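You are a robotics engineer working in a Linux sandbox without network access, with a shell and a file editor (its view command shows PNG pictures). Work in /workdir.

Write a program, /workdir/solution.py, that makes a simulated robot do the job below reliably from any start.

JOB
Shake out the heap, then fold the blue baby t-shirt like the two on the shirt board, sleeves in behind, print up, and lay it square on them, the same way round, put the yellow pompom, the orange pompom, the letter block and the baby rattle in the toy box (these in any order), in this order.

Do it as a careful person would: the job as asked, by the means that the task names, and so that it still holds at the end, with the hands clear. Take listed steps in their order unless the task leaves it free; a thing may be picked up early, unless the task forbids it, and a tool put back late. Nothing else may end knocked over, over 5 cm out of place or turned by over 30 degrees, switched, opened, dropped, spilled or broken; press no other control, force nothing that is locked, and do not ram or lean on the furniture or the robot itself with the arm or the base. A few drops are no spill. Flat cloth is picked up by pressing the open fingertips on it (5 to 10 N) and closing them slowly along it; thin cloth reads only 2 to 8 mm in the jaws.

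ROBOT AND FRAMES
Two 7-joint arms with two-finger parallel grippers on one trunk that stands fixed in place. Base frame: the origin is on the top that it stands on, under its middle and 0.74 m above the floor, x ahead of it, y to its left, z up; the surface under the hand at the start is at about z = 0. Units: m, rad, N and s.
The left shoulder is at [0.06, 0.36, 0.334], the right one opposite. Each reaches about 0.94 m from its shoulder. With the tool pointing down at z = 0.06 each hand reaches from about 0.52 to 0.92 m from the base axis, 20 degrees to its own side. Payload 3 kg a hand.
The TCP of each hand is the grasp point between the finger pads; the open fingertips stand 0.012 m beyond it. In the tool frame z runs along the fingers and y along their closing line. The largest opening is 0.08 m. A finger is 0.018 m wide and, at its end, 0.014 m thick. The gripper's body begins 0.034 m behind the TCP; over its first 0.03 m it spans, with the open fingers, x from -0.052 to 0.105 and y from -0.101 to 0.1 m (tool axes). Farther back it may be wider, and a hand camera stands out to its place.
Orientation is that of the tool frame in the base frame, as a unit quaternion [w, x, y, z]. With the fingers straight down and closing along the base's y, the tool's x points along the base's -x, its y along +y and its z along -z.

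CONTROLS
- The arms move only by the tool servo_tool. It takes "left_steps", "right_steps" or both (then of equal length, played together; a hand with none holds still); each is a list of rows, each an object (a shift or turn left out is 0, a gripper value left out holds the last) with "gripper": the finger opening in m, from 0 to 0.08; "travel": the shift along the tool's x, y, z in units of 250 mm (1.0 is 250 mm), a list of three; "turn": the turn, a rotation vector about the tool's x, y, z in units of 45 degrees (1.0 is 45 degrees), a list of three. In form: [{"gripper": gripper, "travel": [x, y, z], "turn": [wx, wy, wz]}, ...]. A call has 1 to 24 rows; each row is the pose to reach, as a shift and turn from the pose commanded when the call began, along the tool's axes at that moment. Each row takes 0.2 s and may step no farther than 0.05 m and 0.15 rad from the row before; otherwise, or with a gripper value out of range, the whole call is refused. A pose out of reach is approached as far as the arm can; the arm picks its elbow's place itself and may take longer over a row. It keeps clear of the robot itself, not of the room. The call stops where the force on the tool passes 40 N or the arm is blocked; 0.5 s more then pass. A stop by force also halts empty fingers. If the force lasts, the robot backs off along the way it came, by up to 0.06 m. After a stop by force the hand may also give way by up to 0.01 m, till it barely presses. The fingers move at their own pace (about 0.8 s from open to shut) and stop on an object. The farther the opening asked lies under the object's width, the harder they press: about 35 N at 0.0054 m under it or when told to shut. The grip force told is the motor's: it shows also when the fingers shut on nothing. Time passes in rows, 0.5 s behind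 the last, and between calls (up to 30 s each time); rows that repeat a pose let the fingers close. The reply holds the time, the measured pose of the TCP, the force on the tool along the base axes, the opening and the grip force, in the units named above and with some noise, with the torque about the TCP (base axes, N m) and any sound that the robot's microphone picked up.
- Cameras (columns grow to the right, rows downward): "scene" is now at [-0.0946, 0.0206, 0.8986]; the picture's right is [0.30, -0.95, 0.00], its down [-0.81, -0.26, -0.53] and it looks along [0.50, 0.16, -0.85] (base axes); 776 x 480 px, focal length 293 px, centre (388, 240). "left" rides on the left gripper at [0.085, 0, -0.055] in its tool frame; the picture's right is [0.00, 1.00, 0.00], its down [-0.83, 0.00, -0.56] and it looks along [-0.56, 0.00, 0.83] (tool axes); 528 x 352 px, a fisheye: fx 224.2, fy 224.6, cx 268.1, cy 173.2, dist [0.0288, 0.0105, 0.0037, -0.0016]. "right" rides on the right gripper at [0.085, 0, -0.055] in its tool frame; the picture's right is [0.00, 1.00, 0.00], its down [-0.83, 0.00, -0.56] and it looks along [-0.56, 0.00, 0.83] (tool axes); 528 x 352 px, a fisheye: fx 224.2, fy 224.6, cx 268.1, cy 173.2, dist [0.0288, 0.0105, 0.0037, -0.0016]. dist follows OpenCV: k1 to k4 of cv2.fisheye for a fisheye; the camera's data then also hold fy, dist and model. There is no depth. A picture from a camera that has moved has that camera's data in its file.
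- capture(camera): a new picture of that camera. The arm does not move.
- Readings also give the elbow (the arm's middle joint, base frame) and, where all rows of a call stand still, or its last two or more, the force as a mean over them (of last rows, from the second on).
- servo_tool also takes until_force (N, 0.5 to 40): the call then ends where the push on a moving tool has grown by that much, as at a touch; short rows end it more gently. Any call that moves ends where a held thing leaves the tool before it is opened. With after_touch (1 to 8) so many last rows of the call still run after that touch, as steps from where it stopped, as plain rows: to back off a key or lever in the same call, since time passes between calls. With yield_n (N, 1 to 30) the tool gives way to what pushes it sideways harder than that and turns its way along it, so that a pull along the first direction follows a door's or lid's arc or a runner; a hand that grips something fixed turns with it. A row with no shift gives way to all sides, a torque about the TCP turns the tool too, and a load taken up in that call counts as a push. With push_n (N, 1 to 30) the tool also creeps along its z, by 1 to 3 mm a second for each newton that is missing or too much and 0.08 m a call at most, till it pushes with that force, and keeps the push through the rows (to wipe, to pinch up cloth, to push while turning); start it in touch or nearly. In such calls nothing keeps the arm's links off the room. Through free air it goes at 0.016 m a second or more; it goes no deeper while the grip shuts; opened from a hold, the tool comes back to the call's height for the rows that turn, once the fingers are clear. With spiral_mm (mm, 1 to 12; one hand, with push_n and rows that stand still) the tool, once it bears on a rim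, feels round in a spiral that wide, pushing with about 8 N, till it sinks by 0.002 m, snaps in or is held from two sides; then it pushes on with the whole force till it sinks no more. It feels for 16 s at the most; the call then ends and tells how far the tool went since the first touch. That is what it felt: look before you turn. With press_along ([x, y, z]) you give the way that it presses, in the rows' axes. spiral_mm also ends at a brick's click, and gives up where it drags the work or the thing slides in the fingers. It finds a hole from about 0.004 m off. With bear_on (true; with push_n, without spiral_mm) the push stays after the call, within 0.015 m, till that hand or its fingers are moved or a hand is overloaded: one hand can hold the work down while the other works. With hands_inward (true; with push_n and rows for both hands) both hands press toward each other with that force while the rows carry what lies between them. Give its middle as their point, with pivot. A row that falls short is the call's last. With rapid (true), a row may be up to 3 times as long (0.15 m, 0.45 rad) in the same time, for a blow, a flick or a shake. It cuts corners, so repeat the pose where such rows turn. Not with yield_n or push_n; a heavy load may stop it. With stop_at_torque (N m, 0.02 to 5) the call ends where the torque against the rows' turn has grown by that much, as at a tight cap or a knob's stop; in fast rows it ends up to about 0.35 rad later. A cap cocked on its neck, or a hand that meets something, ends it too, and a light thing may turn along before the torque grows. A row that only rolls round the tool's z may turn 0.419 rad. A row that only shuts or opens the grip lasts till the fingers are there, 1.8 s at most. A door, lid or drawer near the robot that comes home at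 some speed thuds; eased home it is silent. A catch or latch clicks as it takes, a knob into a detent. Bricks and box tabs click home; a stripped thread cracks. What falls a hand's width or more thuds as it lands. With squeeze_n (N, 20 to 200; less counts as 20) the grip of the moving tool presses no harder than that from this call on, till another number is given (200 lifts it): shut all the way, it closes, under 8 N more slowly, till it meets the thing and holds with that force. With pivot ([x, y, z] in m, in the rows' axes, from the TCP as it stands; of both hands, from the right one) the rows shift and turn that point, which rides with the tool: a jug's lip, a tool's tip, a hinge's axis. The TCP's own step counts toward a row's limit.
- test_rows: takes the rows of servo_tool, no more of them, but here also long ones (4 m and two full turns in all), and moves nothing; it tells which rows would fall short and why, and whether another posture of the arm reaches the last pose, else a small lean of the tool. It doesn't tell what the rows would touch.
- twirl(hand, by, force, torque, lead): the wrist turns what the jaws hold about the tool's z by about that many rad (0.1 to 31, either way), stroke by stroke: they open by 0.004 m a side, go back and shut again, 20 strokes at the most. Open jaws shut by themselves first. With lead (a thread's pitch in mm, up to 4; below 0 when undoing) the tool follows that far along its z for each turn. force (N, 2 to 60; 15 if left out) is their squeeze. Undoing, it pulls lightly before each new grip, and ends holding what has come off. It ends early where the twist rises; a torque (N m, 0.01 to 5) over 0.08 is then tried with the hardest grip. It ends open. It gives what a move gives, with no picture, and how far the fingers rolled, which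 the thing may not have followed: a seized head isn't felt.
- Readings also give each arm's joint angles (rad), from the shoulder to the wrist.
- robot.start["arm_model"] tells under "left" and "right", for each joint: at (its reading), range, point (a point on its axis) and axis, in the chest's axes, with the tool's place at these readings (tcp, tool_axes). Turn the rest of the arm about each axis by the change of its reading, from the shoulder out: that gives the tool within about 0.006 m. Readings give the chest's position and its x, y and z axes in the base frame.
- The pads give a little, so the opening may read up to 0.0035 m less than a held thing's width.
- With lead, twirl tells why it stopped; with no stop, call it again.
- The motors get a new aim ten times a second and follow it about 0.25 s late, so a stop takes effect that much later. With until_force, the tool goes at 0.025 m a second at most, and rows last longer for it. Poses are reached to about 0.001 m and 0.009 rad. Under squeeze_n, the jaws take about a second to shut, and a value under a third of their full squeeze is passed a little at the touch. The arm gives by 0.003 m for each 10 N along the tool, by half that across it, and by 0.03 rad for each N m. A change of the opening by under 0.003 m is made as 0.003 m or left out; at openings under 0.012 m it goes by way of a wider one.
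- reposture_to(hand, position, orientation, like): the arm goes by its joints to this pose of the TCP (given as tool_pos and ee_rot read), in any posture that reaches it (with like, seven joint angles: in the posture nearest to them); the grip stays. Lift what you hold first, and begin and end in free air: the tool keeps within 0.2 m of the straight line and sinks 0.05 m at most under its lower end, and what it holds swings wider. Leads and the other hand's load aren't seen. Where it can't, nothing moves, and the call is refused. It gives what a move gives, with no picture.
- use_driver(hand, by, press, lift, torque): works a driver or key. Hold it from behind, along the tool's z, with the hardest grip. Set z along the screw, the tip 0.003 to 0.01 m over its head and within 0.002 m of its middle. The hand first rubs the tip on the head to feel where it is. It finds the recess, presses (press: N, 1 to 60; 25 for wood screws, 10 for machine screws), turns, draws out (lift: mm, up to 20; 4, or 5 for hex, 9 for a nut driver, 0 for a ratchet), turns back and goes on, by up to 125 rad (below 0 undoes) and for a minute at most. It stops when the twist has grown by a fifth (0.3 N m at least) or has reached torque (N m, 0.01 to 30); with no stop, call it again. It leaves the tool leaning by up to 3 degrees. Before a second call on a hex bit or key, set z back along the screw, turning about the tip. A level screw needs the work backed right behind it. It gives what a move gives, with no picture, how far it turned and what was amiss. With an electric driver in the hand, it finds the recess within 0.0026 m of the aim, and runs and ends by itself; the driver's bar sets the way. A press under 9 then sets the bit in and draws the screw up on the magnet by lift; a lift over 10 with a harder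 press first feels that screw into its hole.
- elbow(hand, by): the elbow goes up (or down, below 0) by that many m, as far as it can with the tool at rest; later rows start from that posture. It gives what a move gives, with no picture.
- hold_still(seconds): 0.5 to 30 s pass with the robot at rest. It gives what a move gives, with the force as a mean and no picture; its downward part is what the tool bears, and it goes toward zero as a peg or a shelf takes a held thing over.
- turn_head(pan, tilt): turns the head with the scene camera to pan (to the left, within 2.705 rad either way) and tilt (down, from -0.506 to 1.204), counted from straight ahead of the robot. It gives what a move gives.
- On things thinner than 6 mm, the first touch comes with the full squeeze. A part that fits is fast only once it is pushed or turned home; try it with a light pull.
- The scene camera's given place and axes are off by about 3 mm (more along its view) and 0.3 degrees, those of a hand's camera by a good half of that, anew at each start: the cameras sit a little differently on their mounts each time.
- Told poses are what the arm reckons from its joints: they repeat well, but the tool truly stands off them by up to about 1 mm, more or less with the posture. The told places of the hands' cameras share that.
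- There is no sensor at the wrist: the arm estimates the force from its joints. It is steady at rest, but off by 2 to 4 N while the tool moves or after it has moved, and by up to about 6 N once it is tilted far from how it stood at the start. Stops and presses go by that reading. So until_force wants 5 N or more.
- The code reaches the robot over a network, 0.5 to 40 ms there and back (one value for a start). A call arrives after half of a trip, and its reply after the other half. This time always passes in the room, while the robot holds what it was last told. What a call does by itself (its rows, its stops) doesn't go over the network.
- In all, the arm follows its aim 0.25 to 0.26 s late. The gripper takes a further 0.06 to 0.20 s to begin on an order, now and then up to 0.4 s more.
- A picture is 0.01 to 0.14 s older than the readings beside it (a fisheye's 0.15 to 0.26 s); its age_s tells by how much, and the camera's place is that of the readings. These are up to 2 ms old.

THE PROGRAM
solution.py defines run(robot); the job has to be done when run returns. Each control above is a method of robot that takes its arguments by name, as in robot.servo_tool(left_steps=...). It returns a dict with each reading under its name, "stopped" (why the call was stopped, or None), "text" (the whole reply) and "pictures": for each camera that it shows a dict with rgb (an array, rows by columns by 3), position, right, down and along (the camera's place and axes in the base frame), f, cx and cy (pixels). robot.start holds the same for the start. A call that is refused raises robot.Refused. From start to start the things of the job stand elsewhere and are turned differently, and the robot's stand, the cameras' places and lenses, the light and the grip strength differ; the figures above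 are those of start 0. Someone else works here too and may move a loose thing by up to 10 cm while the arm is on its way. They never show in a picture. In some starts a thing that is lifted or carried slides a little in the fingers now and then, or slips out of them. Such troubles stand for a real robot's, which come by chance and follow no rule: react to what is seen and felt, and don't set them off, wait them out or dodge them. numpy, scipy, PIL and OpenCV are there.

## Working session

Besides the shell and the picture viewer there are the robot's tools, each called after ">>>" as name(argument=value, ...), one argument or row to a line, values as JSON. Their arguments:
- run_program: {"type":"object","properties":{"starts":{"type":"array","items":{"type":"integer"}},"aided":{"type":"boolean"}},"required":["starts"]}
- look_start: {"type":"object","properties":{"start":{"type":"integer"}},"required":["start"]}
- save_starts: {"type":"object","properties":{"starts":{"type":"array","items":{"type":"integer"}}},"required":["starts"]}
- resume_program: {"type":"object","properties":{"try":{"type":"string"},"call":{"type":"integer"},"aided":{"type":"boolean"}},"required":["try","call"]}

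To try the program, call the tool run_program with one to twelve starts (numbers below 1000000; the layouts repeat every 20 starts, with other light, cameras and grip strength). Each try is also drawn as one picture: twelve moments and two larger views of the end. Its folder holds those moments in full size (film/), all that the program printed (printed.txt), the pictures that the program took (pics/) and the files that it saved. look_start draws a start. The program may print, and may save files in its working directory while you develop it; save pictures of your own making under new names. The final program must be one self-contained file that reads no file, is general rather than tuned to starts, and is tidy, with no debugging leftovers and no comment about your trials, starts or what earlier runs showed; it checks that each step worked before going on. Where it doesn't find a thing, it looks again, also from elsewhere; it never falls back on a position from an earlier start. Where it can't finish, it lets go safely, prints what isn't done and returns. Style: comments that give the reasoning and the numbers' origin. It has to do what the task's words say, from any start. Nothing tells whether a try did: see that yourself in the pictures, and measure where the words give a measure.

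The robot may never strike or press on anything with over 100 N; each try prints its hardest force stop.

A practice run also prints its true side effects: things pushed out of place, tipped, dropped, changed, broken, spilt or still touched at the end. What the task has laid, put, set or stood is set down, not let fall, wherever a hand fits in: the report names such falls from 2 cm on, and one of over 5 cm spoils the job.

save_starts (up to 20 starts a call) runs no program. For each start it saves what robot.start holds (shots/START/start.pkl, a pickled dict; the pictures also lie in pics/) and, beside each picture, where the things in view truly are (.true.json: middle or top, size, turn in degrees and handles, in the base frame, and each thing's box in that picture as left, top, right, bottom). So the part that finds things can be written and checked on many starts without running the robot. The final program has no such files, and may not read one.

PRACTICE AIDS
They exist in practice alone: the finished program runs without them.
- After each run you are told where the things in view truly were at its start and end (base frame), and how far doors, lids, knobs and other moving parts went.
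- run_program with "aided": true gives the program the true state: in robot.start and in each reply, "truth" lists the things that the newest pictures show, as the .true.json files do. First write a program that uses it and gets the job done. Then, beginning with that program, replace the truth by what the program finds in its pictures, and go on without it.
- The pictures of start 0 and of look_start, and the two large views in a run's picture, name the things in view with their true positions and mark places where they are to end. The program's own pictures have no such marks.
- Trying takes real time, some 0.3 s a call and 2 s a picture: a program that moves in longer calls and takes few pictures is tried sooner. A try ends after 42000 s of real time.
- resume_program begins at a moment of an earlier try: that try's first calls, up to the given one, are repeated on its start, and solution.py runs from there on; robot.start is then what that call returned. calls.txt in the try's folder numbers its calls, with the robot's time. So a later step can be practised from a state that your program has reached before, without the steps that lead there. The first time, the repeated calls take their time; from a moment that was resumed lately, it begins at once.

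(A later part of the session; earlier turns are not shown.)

```bash
cd /workdir && ls src dev && wc -l src/*.py && cat build.sh && cat src/1*.py src/2*.py
```

```text
dev:
base.py
e1.py
e10.py
e11.py
e12.py
e13.py
e2.py
e3.py
e4.py
e5.py
e6.py
e7.py
e8.py
e9.py
fit.py
kin.py
log.py
m_stack.py
piles.py
t_13.py
t_brk.py
t_cap.py
t_cap2.py
t_cap3.py
t_chk.py
t_d2.py
t_data.py
t_edge.py
t_fit2.py
t_flat.py
t_land.py
t_post.py
t_push.py
t_sw.py
t_tow.py
vis0.py
w.py
x.py
x1.py
x_common.py

src:
10_head.py
20_vision.py
30_things.py
40_rig.py
50_desk.py
52_board.py
55_model.py
60_shirt.py
65_stack.py
70_toys.py
80_main.py
    89 src/10_head.py
   182 src/20_vision.py
    95 src/30_things.py
   237 src/40_rig.py
    91 src/50_desk.py
   150 src/52_board.py
   251 src/55_model.py
   369 src/60_shirt.py
   183 src/65_stack.py
   204 src/70_toys.py
    34 src/80_main.py
  1885 total
#!/bin/sh
cat src/[1-8]*.py dev/log.py dev/$1.py > solution.py && python3 -m pyflakes solution.py 2>/dev/null; python3 -c "import ast;ast.parse(open('solution.py').read())" && wc -l solution.py
"""Shake out a baby t-shirt, fold it like those on the shirt board, lay it on them, and box the toys.

All seeing is done in top views: a picture is projected onto a level plane, things are cut out by
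colour, and their known outlines are matched to the cut-outs. Lengths are in m, angles in rad.
"""
import contextlib
import functools
import itertools
import re

import cv2
import numpy as np
from scipy.spatial import cKDTree
from scipy.spatial.transform import Rotation

HANDS = ('left', 'right')
SHOULDER = {'left': np.array([0.06, 0.36]), 'right': np.array([0.06, -0.36])}


class Setback(Exception):
    """A step did not work; the caller looks again and tries anew."""


class GiveUp(Exception):
    """A part of the job cannot be done."""


def report(setback):
    print(f'Trying again: {setback}.')


# ---------------------------------------------------------------- plane geometry

def unit(angle):
    return np.stack([np.cos(angle), np.sin(angle)], -1)


def bearing(v):
    return np.arctan2(v[..., 1], v[..., 0])


def wrap(angle, period=2 * np.pi):
    return (angle + period / 2) % period - period / 2


def length(v):
    return np.linalg.norm(v, axis=-1)


def turned(points, angle):
    points = np.asarray(points, float)
    c, s = np.cos(angle), np.sin(angle)
    return np.stack([c * points[..., 0] - s * points[..., 1], s * points[..., 0] + c * points[..., 1]], -1)


def rectangle(along, across):
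    return np.array([(-1, -1), (1, -1), (1, 1), (-1, 1)]) * (along / 2, across / 2)


def edge_points(polygon, step=0.005):
    """Evenly spaced points round a polygon, with their outward normals."""
    polygon = np.asarray(polygon, float)
    if cv2.contourArea(polygon.astype(np.float32), oriented=True) < 0:
        polygon = polygon[::-1]
    ring = np.vstack([polygon, polygon[:1]])
    run = np.r_[0, np.cumsum(length(np.diff(ring, axis=0)))]
    at = np.arange(0, run[-1], step)
    points = np.stack([np.interp(at, run, ring[:, k]) for k in (0, 1)], 1)
    way = np.roll(points, -2, 0) - np.roll(points, 2, 0)
    return points, turned(way, -np.pi / 2) / np.maximum(length(way), 1e-9)[:, None]


def beyond(polygon, points):
    """How far each point lies outside a polygon (below 0: inside)."""
    ring = np.asarray(polygon, np.float32)
    return -np.array([cv2.pointPolygonTest(ring, (float(x), float(y)), True) for x, y in points])


class Place:
    """Where a flat thing lies: the origin of its own frame and the bearing of its first axis."""

    def __init__(self, at, heading):
        self.at, self.heading = np.array(at, float), heading

    def world(self, own):
        return self.at + turned(own, self.heading)

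    def own(self, world):
        return turned(np.asarray(world) - self.at, -self.heading)


# ---------------------------------------------------------------- top views

# The grid covers the desk in front of the robot; 2 mm is about what the cameras resolve there.
CELL, CORNER = 0.002, np.array([0.80, 0.50])
GRID = CORNER - CELL * np.stack(np.meshgrid(np.arange(370), np.arange(690), indexing='ij'), -1)


def project(picture, points):
    d = points - np.asarray(picture['position'])
    x, y, z = (d @ np.asarray(picture[axis]) for axis in ('right', 'down', 'along'))
    if picture.get('model') == 'fisheye':
        r = np.maximum(np.hypot(x, y), 1e-9)
        angle = np.arctan2(r, z)
        scale = angle * np.polyval([*picture['dist'][::-1], 1], angle ** 2) / r
    else:
        scale = 1 / np.maximum(z, 1e-6)
    return picture['cx'] + picture['f'] * x * scale, picture['cy'] + picture.get('fy', picture['f']) * y * scale


def balanced(rgb):
    """The picture without its colour cast: desk, wall and robot, which fill most of it, are grey."""
    rgb = rgb.astype(np.float32)
    sample = rgb[::4, ::4].reshape(-1, 3)
    low, high = sample.min(1), sample.max(1)
    grey = sample[(low > 40) & (high < 250) & (low > 0.62 * high) & (sample[:, 2] < 1.25 * sample[:, 0])]
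    return rgb / np.median(grey / grey.mean(1, keepdims=True), axis=0) if len(grey) > 200 else rgb


def square(cells):
    return np.ones((cells, cells), np.uint8)


class TopView:
    """Pictures projected onto the level plane at height z; each cell comes from the nearest camera."""

    def __init__(self, pictures, z):
        self.rgb = np.zeros((*GRID.shape[:2], 3), np.float32)
        nearest = np.full(GRID.shape[:2], np.inf)
        for picture in pictures:
            rows, columns = picture['rgb'].shape[:2]
            u, v = project(picture, np.dstack([GRID, np.full(GRID.shape[:2], z)]))
            seen = (u > 1) & (u < columns - 1) & (v > 1) & (v < rows - 1)
            if picture.get('model') == 'fisheye':
                # The hand's own fingers begin at 0.64 of the picture's height, the dark rim at 1.15 f.
                seen &= (v < 0.62 * rows) & (np.hypot(u - picture['cx'], v - picture['cy']) < 1.1 * picture['f'])
            away = np.where(seen, length(GRID - np.asarray(picture['position'])[:2]), np.inf)
            rgb = cv2.remap(balanced(picture['rgb']), np.float32(u - 0.5), np.float32(v - 0.5), cv2.INTER_LINEAR)
            self.rgb[away < nearest] = rgb[away < nearest]
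            nearest = np.minimum(nearest, away)
        self.seen, self.z, self.eye = np.isfinite(nearest), z, np.asarray(pictures[0]['position'])
        r, g, b = np.moveaxis(cv2.GaussianBlur(self.rgb, (0, 0), 0.8) + 4, -1, 0)
        # Colour ratios that do not change with brightness; all are 0 on grey.
        self.warm, self.red, self.yellow = (r - b) / (r + b), (r - g) / (r + g), (g - b) / (g + b)

    def sees(self, points):
        cells = np.clip(np.round((CORNER - points) / CELL).astype(int), 0, np.array(self.seen.shape) - 1)
        return cv2.erode(self.seen.astype(np.uint8), square(5))[cells[..., 0], cells[..., 1]] > 0

    def blobs(self, mask, gap=0.01, least=0.0002):
        """Filled patches of a mask, largest first; gaps are bridged, specks under `least` m2 dropped."""
        mask = cv2.morphologyEx((mask & self.seen).astype(np.uint8), cv2.MORPH_OPEN, square(3))
        mask = cv2.morphologyEx(mask, cv2.MORPH_CLOSE, square(int(gap / CELL) | 1))
        rings, _ = cv2.findContours(mask, cv2.RETR_EXTERNAL, cv2.CHAIN_APPROX_NONE)
        rings = [ring for ring in rings if cv2.contourArea(ring) * CELL ** 2 > least]
        return [Blob(self, ring) for ring in sorted(rings, key=cv2.contourArea, reverse=True)]

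    def shirt(self):
        # The blue cloth reads about -0.28 warm and -0.19 red; the limits lie half way to grey.
        blobs = self.blobs((self.warm < -0.15) & (self.red < -0.09), least=0.002)
        return blobs[0] if blobs else None

    def duck(self):
        """Cells in the colour of the shirts' print, which reads about 0.5 yellow and 0.07 red."""
        return self.seen & (self.yellow > 0.27) & (self.red < 0.13)

    def square_edges(self, at, inner, outer):
        """The bearing, within 45 degrees of x, of the edges of a square that show in a ring round a point."""
        along, across = np.gradient(cv2.GaussianBlur(self.rgb[..., 0], (0, 0), 0.6))
        slope = (along + 1j * across)[(length(GRID - at) > inner) & (length(GRID - at) < outer)]
        return float(np.angle(np.sum(slope ** 4 / (np.abs(slope) ** 2 + 1))) / 4)

    def cardboard(self):
        """Cells in the colour of the box and the shirt board: about 0.27 warm and 0.11 red."""
        return (self.warm > 0.16) & (self.red > 0.05) & (self.yellow > 0.08) & (self.warm < 0.45)


class Blob:
    """A patch in a top view: its cells and the part of its rim that is a true edge, not the view's."""

    def __init__(self, view, ring):
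        self.view, self.ring = view, ring
        self.mask = cv2.drawContours(np.zeros(GRID.shape[:2], np.uint8), [ring], -1, 1, -1) > 0
        self.points = GRID[self.mask]
        self.centre, self.area = self.points.mean(0), len(self.points) * CELL ** 2
        self.polygon = CORNER - CELL * ring[:, 0, ::-1]
        rim, normals = edge_points(self.polygon)
        row, column = np.round((CORNER - rim) / CELL).astype(int).T
        true_edge = cv2.erode(view.seen.astype(np.uint8), square(7), borderValue=0)[row, column] > 0
        self.whole = bool(true_edge.all())
        # The ring runs through the outermost cells' middles, half a cell inside the edge.
        self.rim, self.normals = (rim + normals * CELL / 2)[true_edge], normals[true_edge]

    def hull(self, *others):
        return Blob(self.view, cv2.convexHull(np.vstack([blob.ring for blob in (self, *others)])))

    def block(self):
        """The least rectangle round it, as place, sides and a height that cloth stays under."""
        middle, sides, degrees = cv2.minAreaRect(self.polygon.astype(np.float32))
        return Place(middle, np.radians(degrees)), np.array(sides), 0.05

    def cuboid(self, sides, bottom, top):
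        """The place of the cuboid whose silhouette is most like this patch, and the mean miss of the rim."""
        eye, fits = self.view.eye, []
        spread = (eye[2] - self.view.z) / (eye[2] - np.array([bottom, top]))
        for heading in np.radians(np.arange(-90, 90, 2)):
            place = Place(self.centre, heading)
            for _ in range(2):
                corners = eye[:2] + (place.world(rectangle(*sides)) - eye[:2]) * spread[:, None, None]
                silhouette = cv2.convexHull(corners.reshape(-1, 2).astype(np.float32))[:, 0]
                moments = cv2.moments(silhouette)
                shift = self.centre - np.array([moments['m10'], moments['m01']]) / moments['m00']
                place.at += shift
            fits.append((np.abs(beyond(silhouette + shift, self.rim)).mean(), place))
        miss, place = min(fits, key=lambda fit: fit[0])
        return place, miss


class Outline:
    """The known outline of a flat thing, to be matched to a rim that may show only a part of it."""

    NEAR = 0.006    # a rim point this near counts as on the outline: two pixels of the scene camera

    def __init__(self, polygon, part=slice(None)):
        self.polygon = np.asarray(polygon, float)
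        self.points, self.normals = (values[part] for values in edge_points(polygon))
        self.tree = cKDTree(self.oriented(self.points, self.normals))

    @staticmethod
    def oriented(points, normals):
        """Points for a neighbour search in which an edge facing another way counts as farther."""
        return np.hstack([points, 0.008 * normals])

    def settle(self, place, blob, within=0.02):
        """Slide the outline from `place` onto the blob's rim, heeding ever nearer points only."""
        for reach in np.maximum(within * 0.75 ** np.arange(8), 0.007):
            rim = place.own(blob.rim)
            away, k = self.tree.query(self.oriented(rim, turned(blob.normals, -place.heading)))
            near = away < reach
            if near.sum() < 10:
                break
            rim, normal = rim[near], self.normals[k[near]]
            rates = np.column_stack([normal, rim[:, 0] * normal[:, 1] - rim[:, 1] * normal[:, 0]])
            misses = ((rim - self.points[k[near]]) * normal).sum(1)
            # The small damping holds still what a lone straight edge leaves free.
            step = np.linalg.solve(rates.T @ rates + np.diag([0.5, 0.5, 0.002]), rates.T @ misses)
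            place = Place(place.world(step[:2]), place.heading + step[2])
        return place

    def shown(self, place, blob):
        """For each point of the outline, whether the blob's rim runs there."""
        rim = cKDTree(self.oriented(place.own(blob.rim), turned(blob.normals, -place.heading)))
        return rim.query(self.oriented(self.points, self.normals))[0] < 1.3 * self.NEAR

    def score(self, place, blob):
        """Rim on the outline speaks for a place, rim well outside it against."""
        return self.shown(place, blob).sum() - 0.7 * (beyond(self.polygon, place.own(blob.rim)) > 2 * self.NEAR).sum()

    def find(self, blob):
        """Likely places, best first: rim points vote for the shifts that put a like-facing edge on them."""
        bin_size, peaks = 0.008, []
        for heading in np.radians(np.arange(0, 360, 4)):
            i, j = np.nonzero(blob.normals @ turned(self.normals, heading).T > 0.95)
            bins = np.round((blob.rim[i] - turned(self.points[j], heading) - blob.centre) / bin_size).astype(int) + 100
            votes = np.bincount(bins[:, 0] * 200 + bins[:, 1], minlength=40000).reshape(200, 200)
            votes = cv2.GaussianBlur(votes.astype(np.float32), (3, 3), 0.7)
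            best = np.array(np.unravel_index(votes.argmax(), votes.shape))
            peaks.append((votes.max(), Place(blob.centre + (best - 100) * bin_size, heading)))
        tops = [p for k, p in enumerate(peaks) if p[0] >= max(peaks[k - 1][0], peaks[(k + 1) % len(peaks)][0])]
        places = [self.settle(place, blob) for _, place in sorted(tops, key=lambda p: -p[0])[:10]]
        return sorted(places, key=lambda place: -self.score(place, blob))
```

```bash
cd /workdir && cat src/3*.py src/4*.py
```

```text
# ---------------------------------------------------------------- the things on the desk

# The shirt board's first axis points to the collars.
BOARD_SIZE, BOARD_TOP = np.array([0.24, 0.21]), 0.006
BOARD = Outline(rectangle(*BOARD_SIZE))
PILE_SIZE, PILE_TOP = np.array([0.178, 0.163]), 0.046
BOX_SIZE, BOX_RIM, BOX_FLOOR = np.array([0.15, 0.18]), 0.056, 0.010
TOY_BOARD_TOP, TUB_RIM = 0.006, 0.07


def find_pile(pictures):
    """The place of the folded shirts, heading toward their collars, or None."""
    view, top = TopView(pictures, 0.005), TopView(pictures, PILE_TOP)
    # The grey shirts hardly differ from the desk, but they lie square and in the middle of their board.
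    for duck in top.blobs(top.duck(), least=0.0008):
        # They may hide stretches of the board's margin, so all its pieces round the print are taken.
        pieces = view.blobs(view.cardboard() & (length(GRID - duck.centre) < 0.21), least=0.0004)
        board = pieces[0].hull(*pieces) if pieces else None
        if board and 0.7 < board.area / BOARD_SIZE.prod() < 1.3:
            place = BOARD.find(board)[0]
            if BOARD.shown(place, board).mean() > 0.55 and length(duck.centre - place.at) < 0.07:
                # The print lies toward the fold, away from the collar.
                return Place(place.at, wrap(place.heading + np.pi * (place.own(duck.centre)[0] > 0)))
    return None


def find_box(pictures):
    """The place of the toy box, heading away from the robot across its long sides, or None."""
    view = TopView(pictures, BOX_RIM)
    for blob in view.blobs(view.cardboard(), gap=0.006, least=0.02):
        body = cv2.morphologyEx(blob.mask.astype(np.uint8), cv2.MORPH_OPEN, square(11)) > 0
        for box in view.blobs(body, least=0.02)[:1]:
            if box.whole and view.cardboard()[box.mask].mean() > 0.55:
                place, miss = box.hull().cuboid(BOX_SIZE, TOY_BOARD_TOP, BOX_RIM)
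                if miss < 0.005:
                    return place
    return None


class Toy:
    """A kind of toy: the width that the jaws meet, half its height and its outline from above."""

    def __init__(self, name, width, half_height, sides):
        self.name, self.width, self.half_height, self.sides = name, width, half_height, np.array(sides)


RATTLE = Toy('baby rattle', 0.013, 0.015, (0.094, 0.030))
BLOCK = Toy('letter block', 0.036, 0.018, (0.036, 0.036))
YELLOW = Toy('yellow pompom', 0.043, 0.022, (0.045, 0.045))
ORANGE = Toy('orange pompom', 0.043, 0.022, (0.045, 0.045))


def find_toys(pictures, box):
    """The places of the toys that show, on their board, near it or in the box."""
    view = TopView(pictures, 0.025)
    own = box.own(GRID)
    about = (np.abs(own - (-0.09, 0)) < (0.32, 0.24)).all(-1)
    found = {}
    pompom = (view.yellow > 0.35) & about
    for toy, mask in ((YELLOW, pompom & (view.red > 0.11) & (view.red < 0.25)), (ORANGE, pompom & (view.red >= 0.25))):
        for blob in view.blobs(mask, least=0.0007)[:1]:
            if blob.whole and blob.area < 0.003:
                found[toy] = Place(blob.centre, 0)
    ends = view.blobs((view.red > 0.24) & (view.yellow < 0.22) & about, gap=0.006, least=0.00025)[:2]
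    if len(ends) == 2 and all(end.whole for end in ends) and 0.055 < length(ends[0].centre - ends[1].centre) < 0.09:
        found[RATTLE] = Place((ends[0].centre + ends[1].centre) / 2, bearing(ends[0].centre - ends[1].centre))
    # The green letters and frames make the block yellower for its red than cardboard and the rattle's handle.
    wood = (view.yellow > 0.07) & (view.yellow < 0.33) & (view.warm > 0) & about
    for toy, place in found.items():
        wood &= (np.abs(place.own(GRID)) > toy.sides / 2 + 0.002).any(-1)
    lettered = cv2.morphologyEx((wood & (view.yellow - view.red > 0.085)).astype(np.uint8), cv2.MORPH_OPEN, square(2))
    for blob in view.blobs(wood & (cv2.dilate(lettered, square(3)) > 0), least=0.0009):
        if blob.whole and blob.area < 0.005:
            top = TOY_BOARD_TOP + 2 * BLOCK.half_height
            place, miss = blob.hull().cuboid(BLOCK.sides, TOY_BOARD_TOP, top)
            if miss < 0.005:
                # The frame on its top face tells the heading better than the silhouette does.
                found[BLOCK] = Place(place.at, TopView(pictures, top).square_edges(place.at, 0.012, 0.023))
                break
    return found


def find_tub_side(pictures, box):
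    """The y of the right side of the sewing tub, which stands behind the box and is grey like the desk.

    Its rim shows as a thin bright line along x. If it doesn't, the side is put at the end of the search.
    """
    view = TopView(pictures, TUB_RIM)
    rows, ys = np.abs(GRID[:, 0, 0] - box.at[0] - 0.19) < 0.04, GRID[0, :, 1]
    brightness = np.log(view.rgb[rows].mean((0, 2)) + 1)
    ridge = brightness - (np.roll(brightness, 3) + np.roll(brightness, -3)) / 2
    ridge[np.abs(ys - box.at[1] + 0.115) > 0.075] = 0
    return ys[ridge.argmax()] - 0.004 if ridge.max() > 0.03 else box.at[1] - 0.19


# ---------------------------------------------------------------- moving

STRAIGHT_DOWN = np.diag([-1.0, 1.0, -1.0])
FINGERTIP = 0.012       # the fingertips stand this far beyond the TCP
WRIST = 0.22            # and the wrist this far behind it
WRIST_RANGE = 2.3       # the last joint turns 2.9 either way, but near its ends the elbow swings out


class Pose:
    """A hand pointing down: TCP, the bearing toward which its camera looks, and the lean of its top.

    The jaws close across that bearing. `grip` None keeps the opening.
    """

    def __init__(self, at, z, facing, grip=None, lean=(0, 0)):
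        self.at, self.z, self.facing = np.array(at, float), float(z), float(facing)
        self.grip, self.lean = grip, np.array(lean, float)

    def but(self, **changes):
        return Pose(**{**vars(self), **changes})

    def raised(self, z):
        """The pose backed off along the fingers to height z."""
        return self.but(at=self.at + self.lean * (z - self.z), z=z)

    def axes(self):
        tip = Rotation.from_rotvec([-self.lean[1], self.lean[0], 0]) * Rotation.from_rotvec([0, 0, self.facing])
        return tip.as_matrix() @ STRAIGHT_DOWN


# At rest the hands are out of the scene camera's view of the middle of the desk, with the elbows up.
PARKED = {'left': Pose((0.38, 0.36), 0.3, -0.8, 0.04), 'right': Pose((0.42, -0.52), 0.3, 0.4, 0.04)}
RESTING = {'left': [0, -0.7, 0, 2.8, 0, 1.0, -0.8], 'right': [-0.4, -0.45, 0, 2.6, 0, 1.0, -0.8]}
RESTING_ELBOW = {'left': np.array([-0.08, 0.36, 0.63]), 'right': np.array([0, -0.335, 0.655])}


def wrist_middle(hand, at):
    """The facing at which the last joint stands in the middle of its useful range."""
    return bearing(at - SHOULDER[hand]) + (-0.4 if hand == 'left' else 0.4)


def wrist_turn(hand, pose):
    return wrap(pose.facing - wrist_middle(hand, pose.at))


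def facing_for(hand, at, closing, like=None):
    """Of the two facings that close the jaws along a bearing, the one nearer to `like` or to mid-range."""
    middle = wrist_middle(hand, at)
    like = middle if like is None else like
    options = [f for f in (closing - np.pi / 2, closing + np.pi / 2) if abs(wrap(f - middle)) < WRIST_RANGE]
    return min(options, key=lambda f: abs(wrap(f - like)))


def lack(gap, wanted):
    """The cost of a gap that is too small; costs are squared lengths."""
    return np.maximum(wanted - gap, 0) ** 2


def strain(hand, wrist, z):
    """The cost of having a wrist over a point and its TCP at height z.

    Upper arm and forearm span 0.69, the wrist stands 0.1 beyond them, and at z = 0.127 it is level with
    the shoulder. The gaps that it wants from both shoulders and the trunk, and their weights, are fitted
    to test_rows: at a cost of 0.03 ** 2 half of all poses fail.
    """
    reach, farthest = length(wrist - SHOULDER[hand]), 0.1 + np.sqrt(0.69 ** 2 - (z - 0.127) ** 2)
    return (6 * lack(farthest, reach) + 0.17 * lack(reach, 0.31) + 3 * lack(reach, 0.27)
            + 0.17 * lack(length(wrist + SHOULDER[hand] * (-1, 1)), 0.26) + 0.08 * lack(length(wrist), 0.23))


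def jostling(left, right):
    """The cost, fitted likewise, of each wrist's nearness to the other wrist and to the other arm."""
    cost = 0.05 * lack(length(left - right), 0.26)
    for shoulder, wrist, other in ((SHOULDER['left'], left, right), (SHOULDER['right'], right, left)):
        arm, other = wrist - shoulder, other - shoulder
        nearest = arm * np.clip((arm * other).sum(-1) / length(arm) ** 2, 0, 1)[..., None]
        cost = cost + 0.03 * lack(length(other - nearest), 0.16)
    return cost


def between(hand, a, b, t):
    """A point on the way from a to b; it goes round the hand's shoulder instead of passing close to it."""
    a, b = a - SHOULDER[hand], b - SHOULDER[hand]
    point = a + t * (b - a)
    return SHOULDER[hand] + point * max(1, min(length(a), length(b), 0.36) / length(point))


def overhead(hand, at, z):
    """The pose in which a hand's camera looks nearly straight down on a point, from 0.08 over z."""
    out = unit(bearing(at - SHOULDER[hand]))
    return Pose(at + 0.05 * out, z, bearing(out), 0.04, 0.35 * out)


def each(poses, change):
    return {hand: change(pose) for hand, pose in poses.items()}


def thinned(poses, count):
    """At most so many of the poses, evenly picked and with the last one."""
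    return [poses[round(k)] for k in np.linspace(len(poses) - 1, 0, min(count, len(poses)))[::-1]]


class Rig:
    """The robot, commanded by lists of poses for one hand or both."""

    def __init__(self, robot):
        self.robot, self.state = robot, robot.start

    def call(self, tool, **arguments):
        try:
            reply = getattr(self.robot, tool)(**arguments)
        except self.robot.Refused as refusal:
            raise Setback(f'{tool} was refused: {refusal}') from refusal
        if 'left_tool_pos' in reply:
            self.state = reply
        return reply

    def picture(self, camera):
        return self.call('capture', camera=camera)['pictures'][camera]

    def opening(self, hand):
        return self.state[hand + '_gripper_width']

    def measured(self, hand):
        w, x, y, z = self.state[hand + '_ee_rot']
        return np.array(self.state[hand + '_tool_pos'], float), Rotation.from_quat([x, y, z, w]).as_matrix()

    def pose(self, hand):
        tcp, axes = self.measured(hand)
        top = -axes[:2, 2]
        lean = top * np.arcsin(min(length(top), 1)) / max(length(top), 1e-9)
        level = Rotation.from_rotvec([lean[1], -lean[0], 0]).as_matrix() @ axes
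        return Pose(tcp[:2], tcp[2], bearing(-level[:2, 0]), lean=lean)

    def miss(self, hand, pose):
        """How far a hand is from a pose; a turn counts by how far it moves the ends of the gripper's body."""
        tcp, axes = self.measured(hand)
        return max(length(tcp - np.r_[pose.at, pose.z]), 0.1 * Rotation.from_matrix(axes.T @ pose.axes()).magnitude())

    def paths(self, goals, step, turn):
        """Poses from where the hands are through their goals, in step with each other.

        A wrist turns through the middle of its range, never across the gap between its ends.
        """
        goals = {hand: [poses] if isinstance(poses, Pose) else poses for hand, poses in goals.items()}
        last, paths = {hand: self.pose(hand) for hand in goals}, {hand: [] for hand in goals}
        for stage in zip(*goals.values()):
            legs, count = [], 1
            for hand, b in zip(goals, stage):
                a = last[hand]
                swing = wrap(wrist_middle(hand, b.at) - wrist_middle(hand, a.at)) + wrist_turn(hand, b) - wrist_turn(hand, a)
                pace = 8 * length(np.diff([between(hand, a.at, b.at, t / 8) for t in range(9)], axis=0)).max()
                count = max(count, np.hypot(pace, b.z - a.z) / step,
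                            np.hypot(swing, length(b.lean - a.lean)) / turn)
                legs.append((hand, a, b, swing))
                last[hand] = b
            for hand, a, b, swing in legs:
                paths[hand] += [Pose(between(hand, a.at, b.at, t), a.z + t * (b.z - a.z), a.facing + t * swing, b.grip,
                                     a.lean + t * (b.lean - a.lean))
                                for t in np.linspace(0, 1, int(np.ceil(count)) + 1)[1:]]
        return paths

    def rows(self, hand, poses):
        """Poses as the servo's rows: along the tool's axes, in units of 0.25 m and 45 degrees."""
        tcp, axes = self.measured(hand)
        return [{'travel': (axes.T @ (np.r_[pose.at, pose.z] - tcp) / 0.25).tolist(),
                 'turn': (Rotation.from_matrix(axes.T @ pose.axes()).as_rotvec() / (np.pi / 4)).tolist(),
                 **({} if pose.grip is None else {'gripper': float(pose.grip)})} for pose in poses]

    def reaches(self, goals):
        """Whether the arms can come to rest in these poses, one after the other.

        Near each other they need more than one row to make way, so each pose is asked twice and the second
        answer counts. Four rows lead up to the first pose, so that the wrists turn the right way round.
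        """
        lead, rows = self.paths(each(goals, lambda poses: poses[0]), step=0.05, turn=0.2), {}
        for hand, poses in goals.items():
            poses = poses[:2] + thinned(poses[2:], 8)
            rows[hand + '_steps'] = self.rows(hand, thinned(lead[hand], 4) + [pose for pose in poses for _ in range(2)])
        last = len(rows[hand + '_steps'])
        short = ','.join(re.findall(r'fall short: row ([\d, ]+)', self.call('test_rows', **rows)['text']))
        return not set(map(int, re.findall(r'\d+', short))) & set(range(last, last - 2 * len(poses), -2))

    def play(self, paths, **options):
        """Send rows, 24 to a call; gives the reason if the robot stopped."""
        for first in range(0, len(next(iter(paths.values()))), 24):
            rows = {hand + '_steps': self.rows(hand, path[first:first + 24]) for hand, path in paths.items()}
            stopped = self.call('servo_tool', **rows, **options)['stopped']
            if stopped:
                return stopped
        return None

    def move(self, goals, step=0.04, rest=0):
        """Go through the goals. The steps stay a little under the servo's limits of 0.05 m and 0.15 rad.

        An arm that has to make way for the other falls behind and ends the call; the rest then goes slower.
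        """
        paths, delays = self.paths(goals, step, 0.125), 0
        while count := len(next(iter(paths.values()))):
            part = each(paths, lambda path: (path + path[-1:] * rest)[:24])
            stopped = self.play(part)
            misses = np.max([[self.miss(hand, pose) for pose in path] for hand, path in part.items()], 0)
            if not stopped and misses[-1] < (0.006 if delays < 2 else 0.02):
                paths = each(paths, lambda path: path[24:])
            elif delays == 4 or 'force' in (stopped or ''):
                raise Setback(f'the hands did not get where they were sent: {stopped}')
            else:
                delays += 1
                paths = self.paths(each(paths, lambda path: path[min(misses.argmin() + 1, count - 1):]), 0.018, 0.07)

    def aim_for(self, goals, **options):
        """Go as far toward the goals as the arms can, where it doesn't matter exactly how far that is."""
        with contextlib.suppress(Setback):
            self.move(goals, **options)

    def park(self, hands=HANDS):
        """Bring empty hands to their rest, by the joints where an arm has wound itself up."""
        goals = {hand: [self.pose(hand).raised(max(self.pose(hand).z, 0.12)), PARKED[hand]] for hand in hands}
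        if self.reaches(goals):
            self.play(self.paths(goals, 0.04, 0.14))
        for hand in [*hands, *hands]:
            rest = PARKED[hand]
            if length(self.pose(hand).at - rest.at) > 0.02 or length(self.state[hand + '_elbow'] - RESTING_ELBOW[hand]) > 0.13:
                x, y, z, w = Rotation.from_matrix(rest.axes()).as_quat()
                if self.pose(hand).z < 0.2:
                    self.aim_for({hand: self.pose(hand).raised(0.2).but(grip=rest.grip)})
                with contextlib.suppress(Setback):
                    self.call('reposture_to', hand=hand, position=[*rest.at, rest.z], orientation=[w, x, y, z], like=RESTING[hand])

    def feel_down(self, goals):
        """Lower the hands to their goals or to the first touch; 6 N is just over the reading's error."""
        return bool(self.play(self.paths(goals, 0.01, 0.1), until_force=6))

    def grip(self, openings, **options):
        self.call('servo_tool', **{hand + '_steps': [{'gripper': float(v)}] for hand, v in openings.items()}, **options)
```

```bash
cd /workdir && cat src/50*.py src/52*.py
```

```text
# ---------------------------------------------------------------- the room to work in

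# The outposts of a hand in tool axes: the undersides of the gripper's body, of its camera and of the
# block on its other side, and the wrist.
OUTPOSTS = np.array([(x, y, -0.034) for x in (-0.022, 0.022) for y in np.linspace(-0.1, 0.1, 7)]
                    + [(x, y, -0.040) for x in (0.07, 0.105) for y in (-0.03, 0.03)] + [(-0.052, 0, -0.044)]
                    + [(*(0.07 * unit(k * np.pi / 3)), -0.28) for k in range(6)])


def gap_to(place, sides, points):
    """How far points lie outside a rectangle (below 0: inside)."""
    over = np.abs(place.own(points)) - np.asarray(sides) / 2
    return length(np.maximum(over, 0)) + np.minimum(over.max(-1), 0)


def room_among(blocks, points, z):
    """The gap from points at height z to the nearest block, given as place, sides and top.

    Heights are known better than places, so a gap over a block counts threefold.
    """
    return functools.reduce(np.minimum, (np.maximum(gap_to(place, sides, points), 3 * (z - top)) for place, sides, top in blocks))


def room_table(blocks):
    """room_among as a function that looks its answers up, since planning asks at millions of points."""
    table = room_among(blocks, GRID[::2, ::2], np.arange(0, 0.09, CELL)[:, None, None])

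    def room(points, z):
        cells = np.broadcast_arrays(np.divide(z, CELL), *np.moveaxis((CORNER - points) / (2 * CELL), -1, 0))
        return table[tuple(np.clip(np.round(c).astype(int), 0, n - 1) for c, n in zip(cells, table.shape))]
    return room


def hand_room(room, pose, shifts=np.zeros(2)):
    """The least gap round a hand, or one such gap for each of many shifts of its pose."""
    points = np.r_[pose.at, pose.z] + OUTPOSTS @ pose.axes().T
    return room(points[:, :2] + shifts[..., None, :], points[:, 2]).min(-1)


class Desk:
    """What stands round the free middle of the desk, as blocks with a height."""

    def __init__(self, box, pile, tub_side):
        self.box = box
        # The box stands at the far end of the toy board, and the tub, 0.2 deep, between it and the wall.
        self.toy_board = Place(box.world((-0.09, 0)), box.heading)
        self.wall, self.right_end = box.at[0] + 0.305, box.at[1] - 0.89
        self.fixed = [(Place((self.wall - 0.105, tub_side + 0.135), 0), (0.21, 0.27), TUB_RIM),
                      (Place((self.wall + 0.5, 0), 0), (1, 3), 2),
                      (Place((0, 0), 0), (0.18, 0.2), 2)]
        feet = [(Place(foot, 0), (0.16, 0.18), 0.3) for foot in SHOULDER.values()]
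        # The toys lie well inside their board's edge; the pompoms, at its near end, stand higher than the block.
        toys = [(self.toy_board, (0.35, 0.18), TOY_BOARD_TOP + 2 * BLOCK.half_height),
                (Place(box.world((-0.225, 0)), box.heading), (0.08, 0.18), TOY_BOARD_TOP + 2 * YELLOW.half_height)]
        self.blocks = [*self.fixed, *feet, *toys, (box, BOX_SIZE, BOX_RIM), (self.toy_board, (0.35, 0.2), TOY_BOARD_TOP)]
        # The lane is a strip along x for laying the bunched shirt, which is up to 0.3 wide, beside the toys.
        self.lane = box.at[1] - 0.28
        self.place_pile(pile)

    def place_pile(self, pile):
        self.pile = pile
        self.room = room_table([*self.blocks, (pile, BOARD_SIZE, BOARD_TOP), (pile, PILE_SIZE, PILE_TOP)])

    def ground(self, point):
        """The height of what bears the shirt at a point."""
        return PILE_TOP if gap_to(self.pile, PILE_SIZE, point) < 0 else 0.0


def survey(rig):
    """Park the arms and find the box and the pile, from the head first and then from the hands."""
    rig.call('turn_head', pan=-0.15, tilt=1.05)
    rig.park()
    scene = rig.picture('scene')
    box, pile = find_box([scene]), find_pile([scene])
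    for x in (0.42, 0.34, 0.5):
        if box is None:
            rig.move({'left': Pose((x, 0.32), 0.38, -np.pi / 2)}, rest=1)
            box = find_box([rig.picture('left')])
        if pile is None:
            rig.move({'right': overhead('right', np.array([x, -0.48]), 0.45)}, rest=1)
            pile = find_pile([rig.picture('right')])
    if box is None or pile is None:
        raise GiveUp('the toy box was not found' if box is None else 'the pile of folded shirts was not found')
    # The head's places are up to 0.015 off; a hand's camera, which looks straight down, does better.
    rig.aim_for({'left': Pose(box.at + (0.03, -0.1), 0.36, -np.pi / 2, lean=(0, -0.2))}, rest=1)
    close = rig.picture('left')
    box = find_box([close]) or box
    rig.park(['left'])
    return Desk(box, pile, find_tub_side([close], box))


# ---------------------------------------------------------------- sliding the shirt board

# A push is given by the edge that is pushed (its bearing in the board's axes), the bend of the board's way in rad/m
# and its length. It goes square to that edge, so the fingertips need no friction.
PUSHES = np.array([(edge, bend, run) for edge in np.arange(4) * np.pi / 2 for bend in np.arange(-5.5, 5.6, 0.5)
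                   for run in np.arange(0.015, 0.31, 0.007)])
# The hand leans away so that its camera clears the pile, also with the blue shirt on it. At this height the
# fingertips then pass 0.001 over the desk, and they meet the board when the TCP is 0.009 from its edge.
PUSH_LEAN, PUSH_HEIGHT, PUSH_GAP = 0.4, 0.0155, 0.009
PUSH_COST = 0.01 ** 2   # one more push is worth it to end 0.007 nearer to the goal


def pushed(place, pushes, part):
    """The board's place after a part of each push; at -1, the place from which the push leads to `place`."""
    edge, bend, run = pushes.T
    turn = part * run * bend
    chord = part * run * np.sinc(turn / (2 * np.pi))
    return Place(place.at - chord[..., None] * unit(place.heading + edge + turn / 2), place.heading + turn)


def pushing_point(place, pushes, gap=PUSH_GAP):
    """The TCP's point at the board's edge, heading outward.

    The board's friction acts at its corners, so a line of force about 0.125 ** 2 * bend beside the middle gives
    that bend. The board stays flush with both fingertips while that line passes between them.
    """
    edge, bend, _ = pushes.T
    depth, width = (np.abs(unit(edge + turn)) @ BOARD_SIZE / 2 for turn in (0, np.pi / 2))
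    aside = np.clip(0.125 ** 2 * bend, 0.052 - width, width - 0.052)
    return Place(Place(place.at, place.heading + edge).world(np.stack([depth + gap, aside], -1)), place.heading + edge)


def coordinates(place):
    """Places as points in which a turn counts by how far it moves the board's sides."""
    return np.concatenate([place.at, 0.1 * unit(place.heading)], -1)


class Board:
    """The shirt board is slid aside to make room for the flat shirt, fetched for the left hand, and put back.

    The right hand pushes it by an edge with both fingertips, so that the pile isn't touched.
    """

    def __init__(self, rig, desk):
        self.rig, self.desk, self.home = rig, desk, None

    def find(self):
        for shift in (0, 0.08, -0.06):
            known = self.desk.pile
            self.rig.aim_for({'right': overhead('right', known.at + (shift, 0), 0.3 + abs(shift))}, rest=1)
            pile = find_pile([self.rig.picture('right')])
            if pile:
                # A print that lies astray on the board may suggest the wrong end for the collars.
                self.desk.place_pile(Place(pile.at, known.heading + wrap(pile.heading - known.heading, np.pi)))
                note('board', pile.at, np.degrees(self.desk.pile.heading).round(1))
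                return self.desk.pile
        raise Setback('the pile of folded shirts was not found')

    def effort(self, room, start, pushes, part):
        """The cost of pushes: a little for each, and the gaps that the board, the fingers and the arm lack on the way."""
        worst = 0
        for done in np.linspace(0, part, 4):
            place = pushed(start, pushes, done)
            hand = pushing_point(place, pushes, 0.025)
            wrist = hand.world((WRIST * PUSH_LEAN, 0))
            corners = np.array([place.world(corner) for corner in rectangle(*BOARD_SIZE)])
            fingers = np.array([hand.world((0.01, side)) for side in (-0.055, 0.055)])
            worst = np.maximum(worst, 4 * lack(room(np.vstack([corners, fingers]), 0).min(0), 0.02)
                               + lack(corners[..., 1].min(0), self.desk.right_end - 0.01) + lack(place.at[..., 0], 0.33)
                               + 4 * lack(self.desk.wall - wrist[..., 0], 0.11)
                               + 2 * lack(length(wrist - SHOULDER['right']), 0.32)
                               + 0.1 * lack(-abs(wrap(hand.heading - wrist_middle('right', hand.at))), 0.1 - WRIST_RANGE))
        return worst + PUSH_COST + 0.0002 * pushes[:, 2]

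    def origins(self, room, ends, pushes, most):
        """From where the pushes lead to the ends, cheapest first; both are rows of x, y, heading and cost."""
        found = []
        for part in np.array_split(ends, 1 + len(ends) // 300):
            end = Place(part[:, None, :2], part[:, None, 2])
            start, cost = pushed(end, pushes, -1), part[:, None, 3] + self.effort(room, end, pushes, -1)
            found.append(np.dstack([start.at, start.heading % (2 * np.pi), cost])[cost < most])
        found = np.vstack(found)
        return found[found[:, 3].argsort()]

    def pushes_toward(self, room, goal):
        """The first pushes of the best plans, best first.

        The places that lead to the goal are searched backward, push by push, with one place to a cell of 0.025.
        A first push counts as leading to such a place at the cost of the miss.
        """
        after = np.column_stack([coordinates(pushed(self.desk.pile, PUSHES, 1)), np.zeros(len(PUSHES))])
        first, rest = self.effort(room, self.desk.pile, PUSHES, 1), np.inf
        found = fresh = np.array([(*goal.at, goal.heading, 0)])
        visited = np.zeros(0)
        for pushes in [PUSHES] + 5 * [PUSHES[::13]]:
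            # The cost enters the neighbour search as one more coordinate.
            nodes = np.column_stack([coordinates(Place(found[:, :2], found[:, 2])), np.sqrt(found[:, 3] / 2)])
            rest = np.minimum(rest, 2 * cKDTree(nodes).query(after)[0] ** 2)
            found = self.origins(room, fresh, pushes, min((first + rest).min() - PUSH_COST, 0.04 ** 2))
            cells, firsts = np.unique(np.round(found[:, :3] / (0.025, 0.025, 0.25)) @ (1, 100, 10000), return_index=True)
            fresh, visited = found[firsts[~np.isin(cells, visited)]], np.union1d(visited, cells)
            if not len(found):
                break
        return PUSHES[np.argsort(first + rest)]

    def pusher(self, push, part, gap=PUSH_GAP):
        hand = pushing_point(pushed(self.desk.pile, push, part), push, gap)
        return Pose(hand.at, PUSH_HEIGHT, hand.heading, 0.08, PUSH_LEAN * unit(hand.heading))

    def push(self, choices):
        for push in choices[:300:12]:
            first, last = self.pusher(push, 0, gap=0.025), self.pusher(push, 1, gap=0.02)
            way = [self.pusher(push, part) for part in np.linspace(0, 1, 2 + int(push[2] * max(50, 9 * abs(push[1]))))]
            if self.rig.reaches({'right': [first.raised(0.15), first, *way]}):
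                break
        else:
            raise Setback('the shirt board is out of reach')
        note('push', push, 'to', pushed(self.desk.pile, push, 1).at, np.degrees(pushed(self.desk.pile, push, 1).heading).round(1))
        self.rig.move({'right': [first.raised(0.15), first.raised(0.035)]})
        self.rig.feel_down({'right': first})
        if self.rig.pose('right').z > first.z + 0.003:
            raise Setback('the fingers did not get down beside the shirt board')
        self.home = self.home or self.desk.pile
        self.desk.place_pile(pushed(self.desk.pile, push, 1))
        self.rig.move({'right': [*way, last, last.raised(0.15)]})

    def slide(self, goal, slack, *cloth):
        """Bring the board to a place, keeping clear of the block of any cloth on the desk."""
        note('slide to', goal.at, np.degrees(goal.heading).round())
        room = room_table([*self.desk.blocks, *cloth])
        for pushes in range(12):
            # The longer it takes, the sooner it is good enough.
            if length(coordinates(self.find()) - coordinates(goal)) < slack * max(1, pushes / 6):
                return
            try:
                self.push(self.pushes_toward(room, goal))
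            except Setback as setback:
                report(setback)
                self.rig.park(['right'])
        raise Setback('the shirt board does not go where it is pushed')

    def aside(self):
        """Its place near the desk's end, square to it."""
        return Place((np.clip(self.desk.pile.at[0], 0.4, 0.46), self.desk.right_end + 0.115), np.pi * np.round(self.desk.pile.heading / np.pi))

    def put_back(self):
        if self.home:
            self.slide(self.home, 0.016)
```

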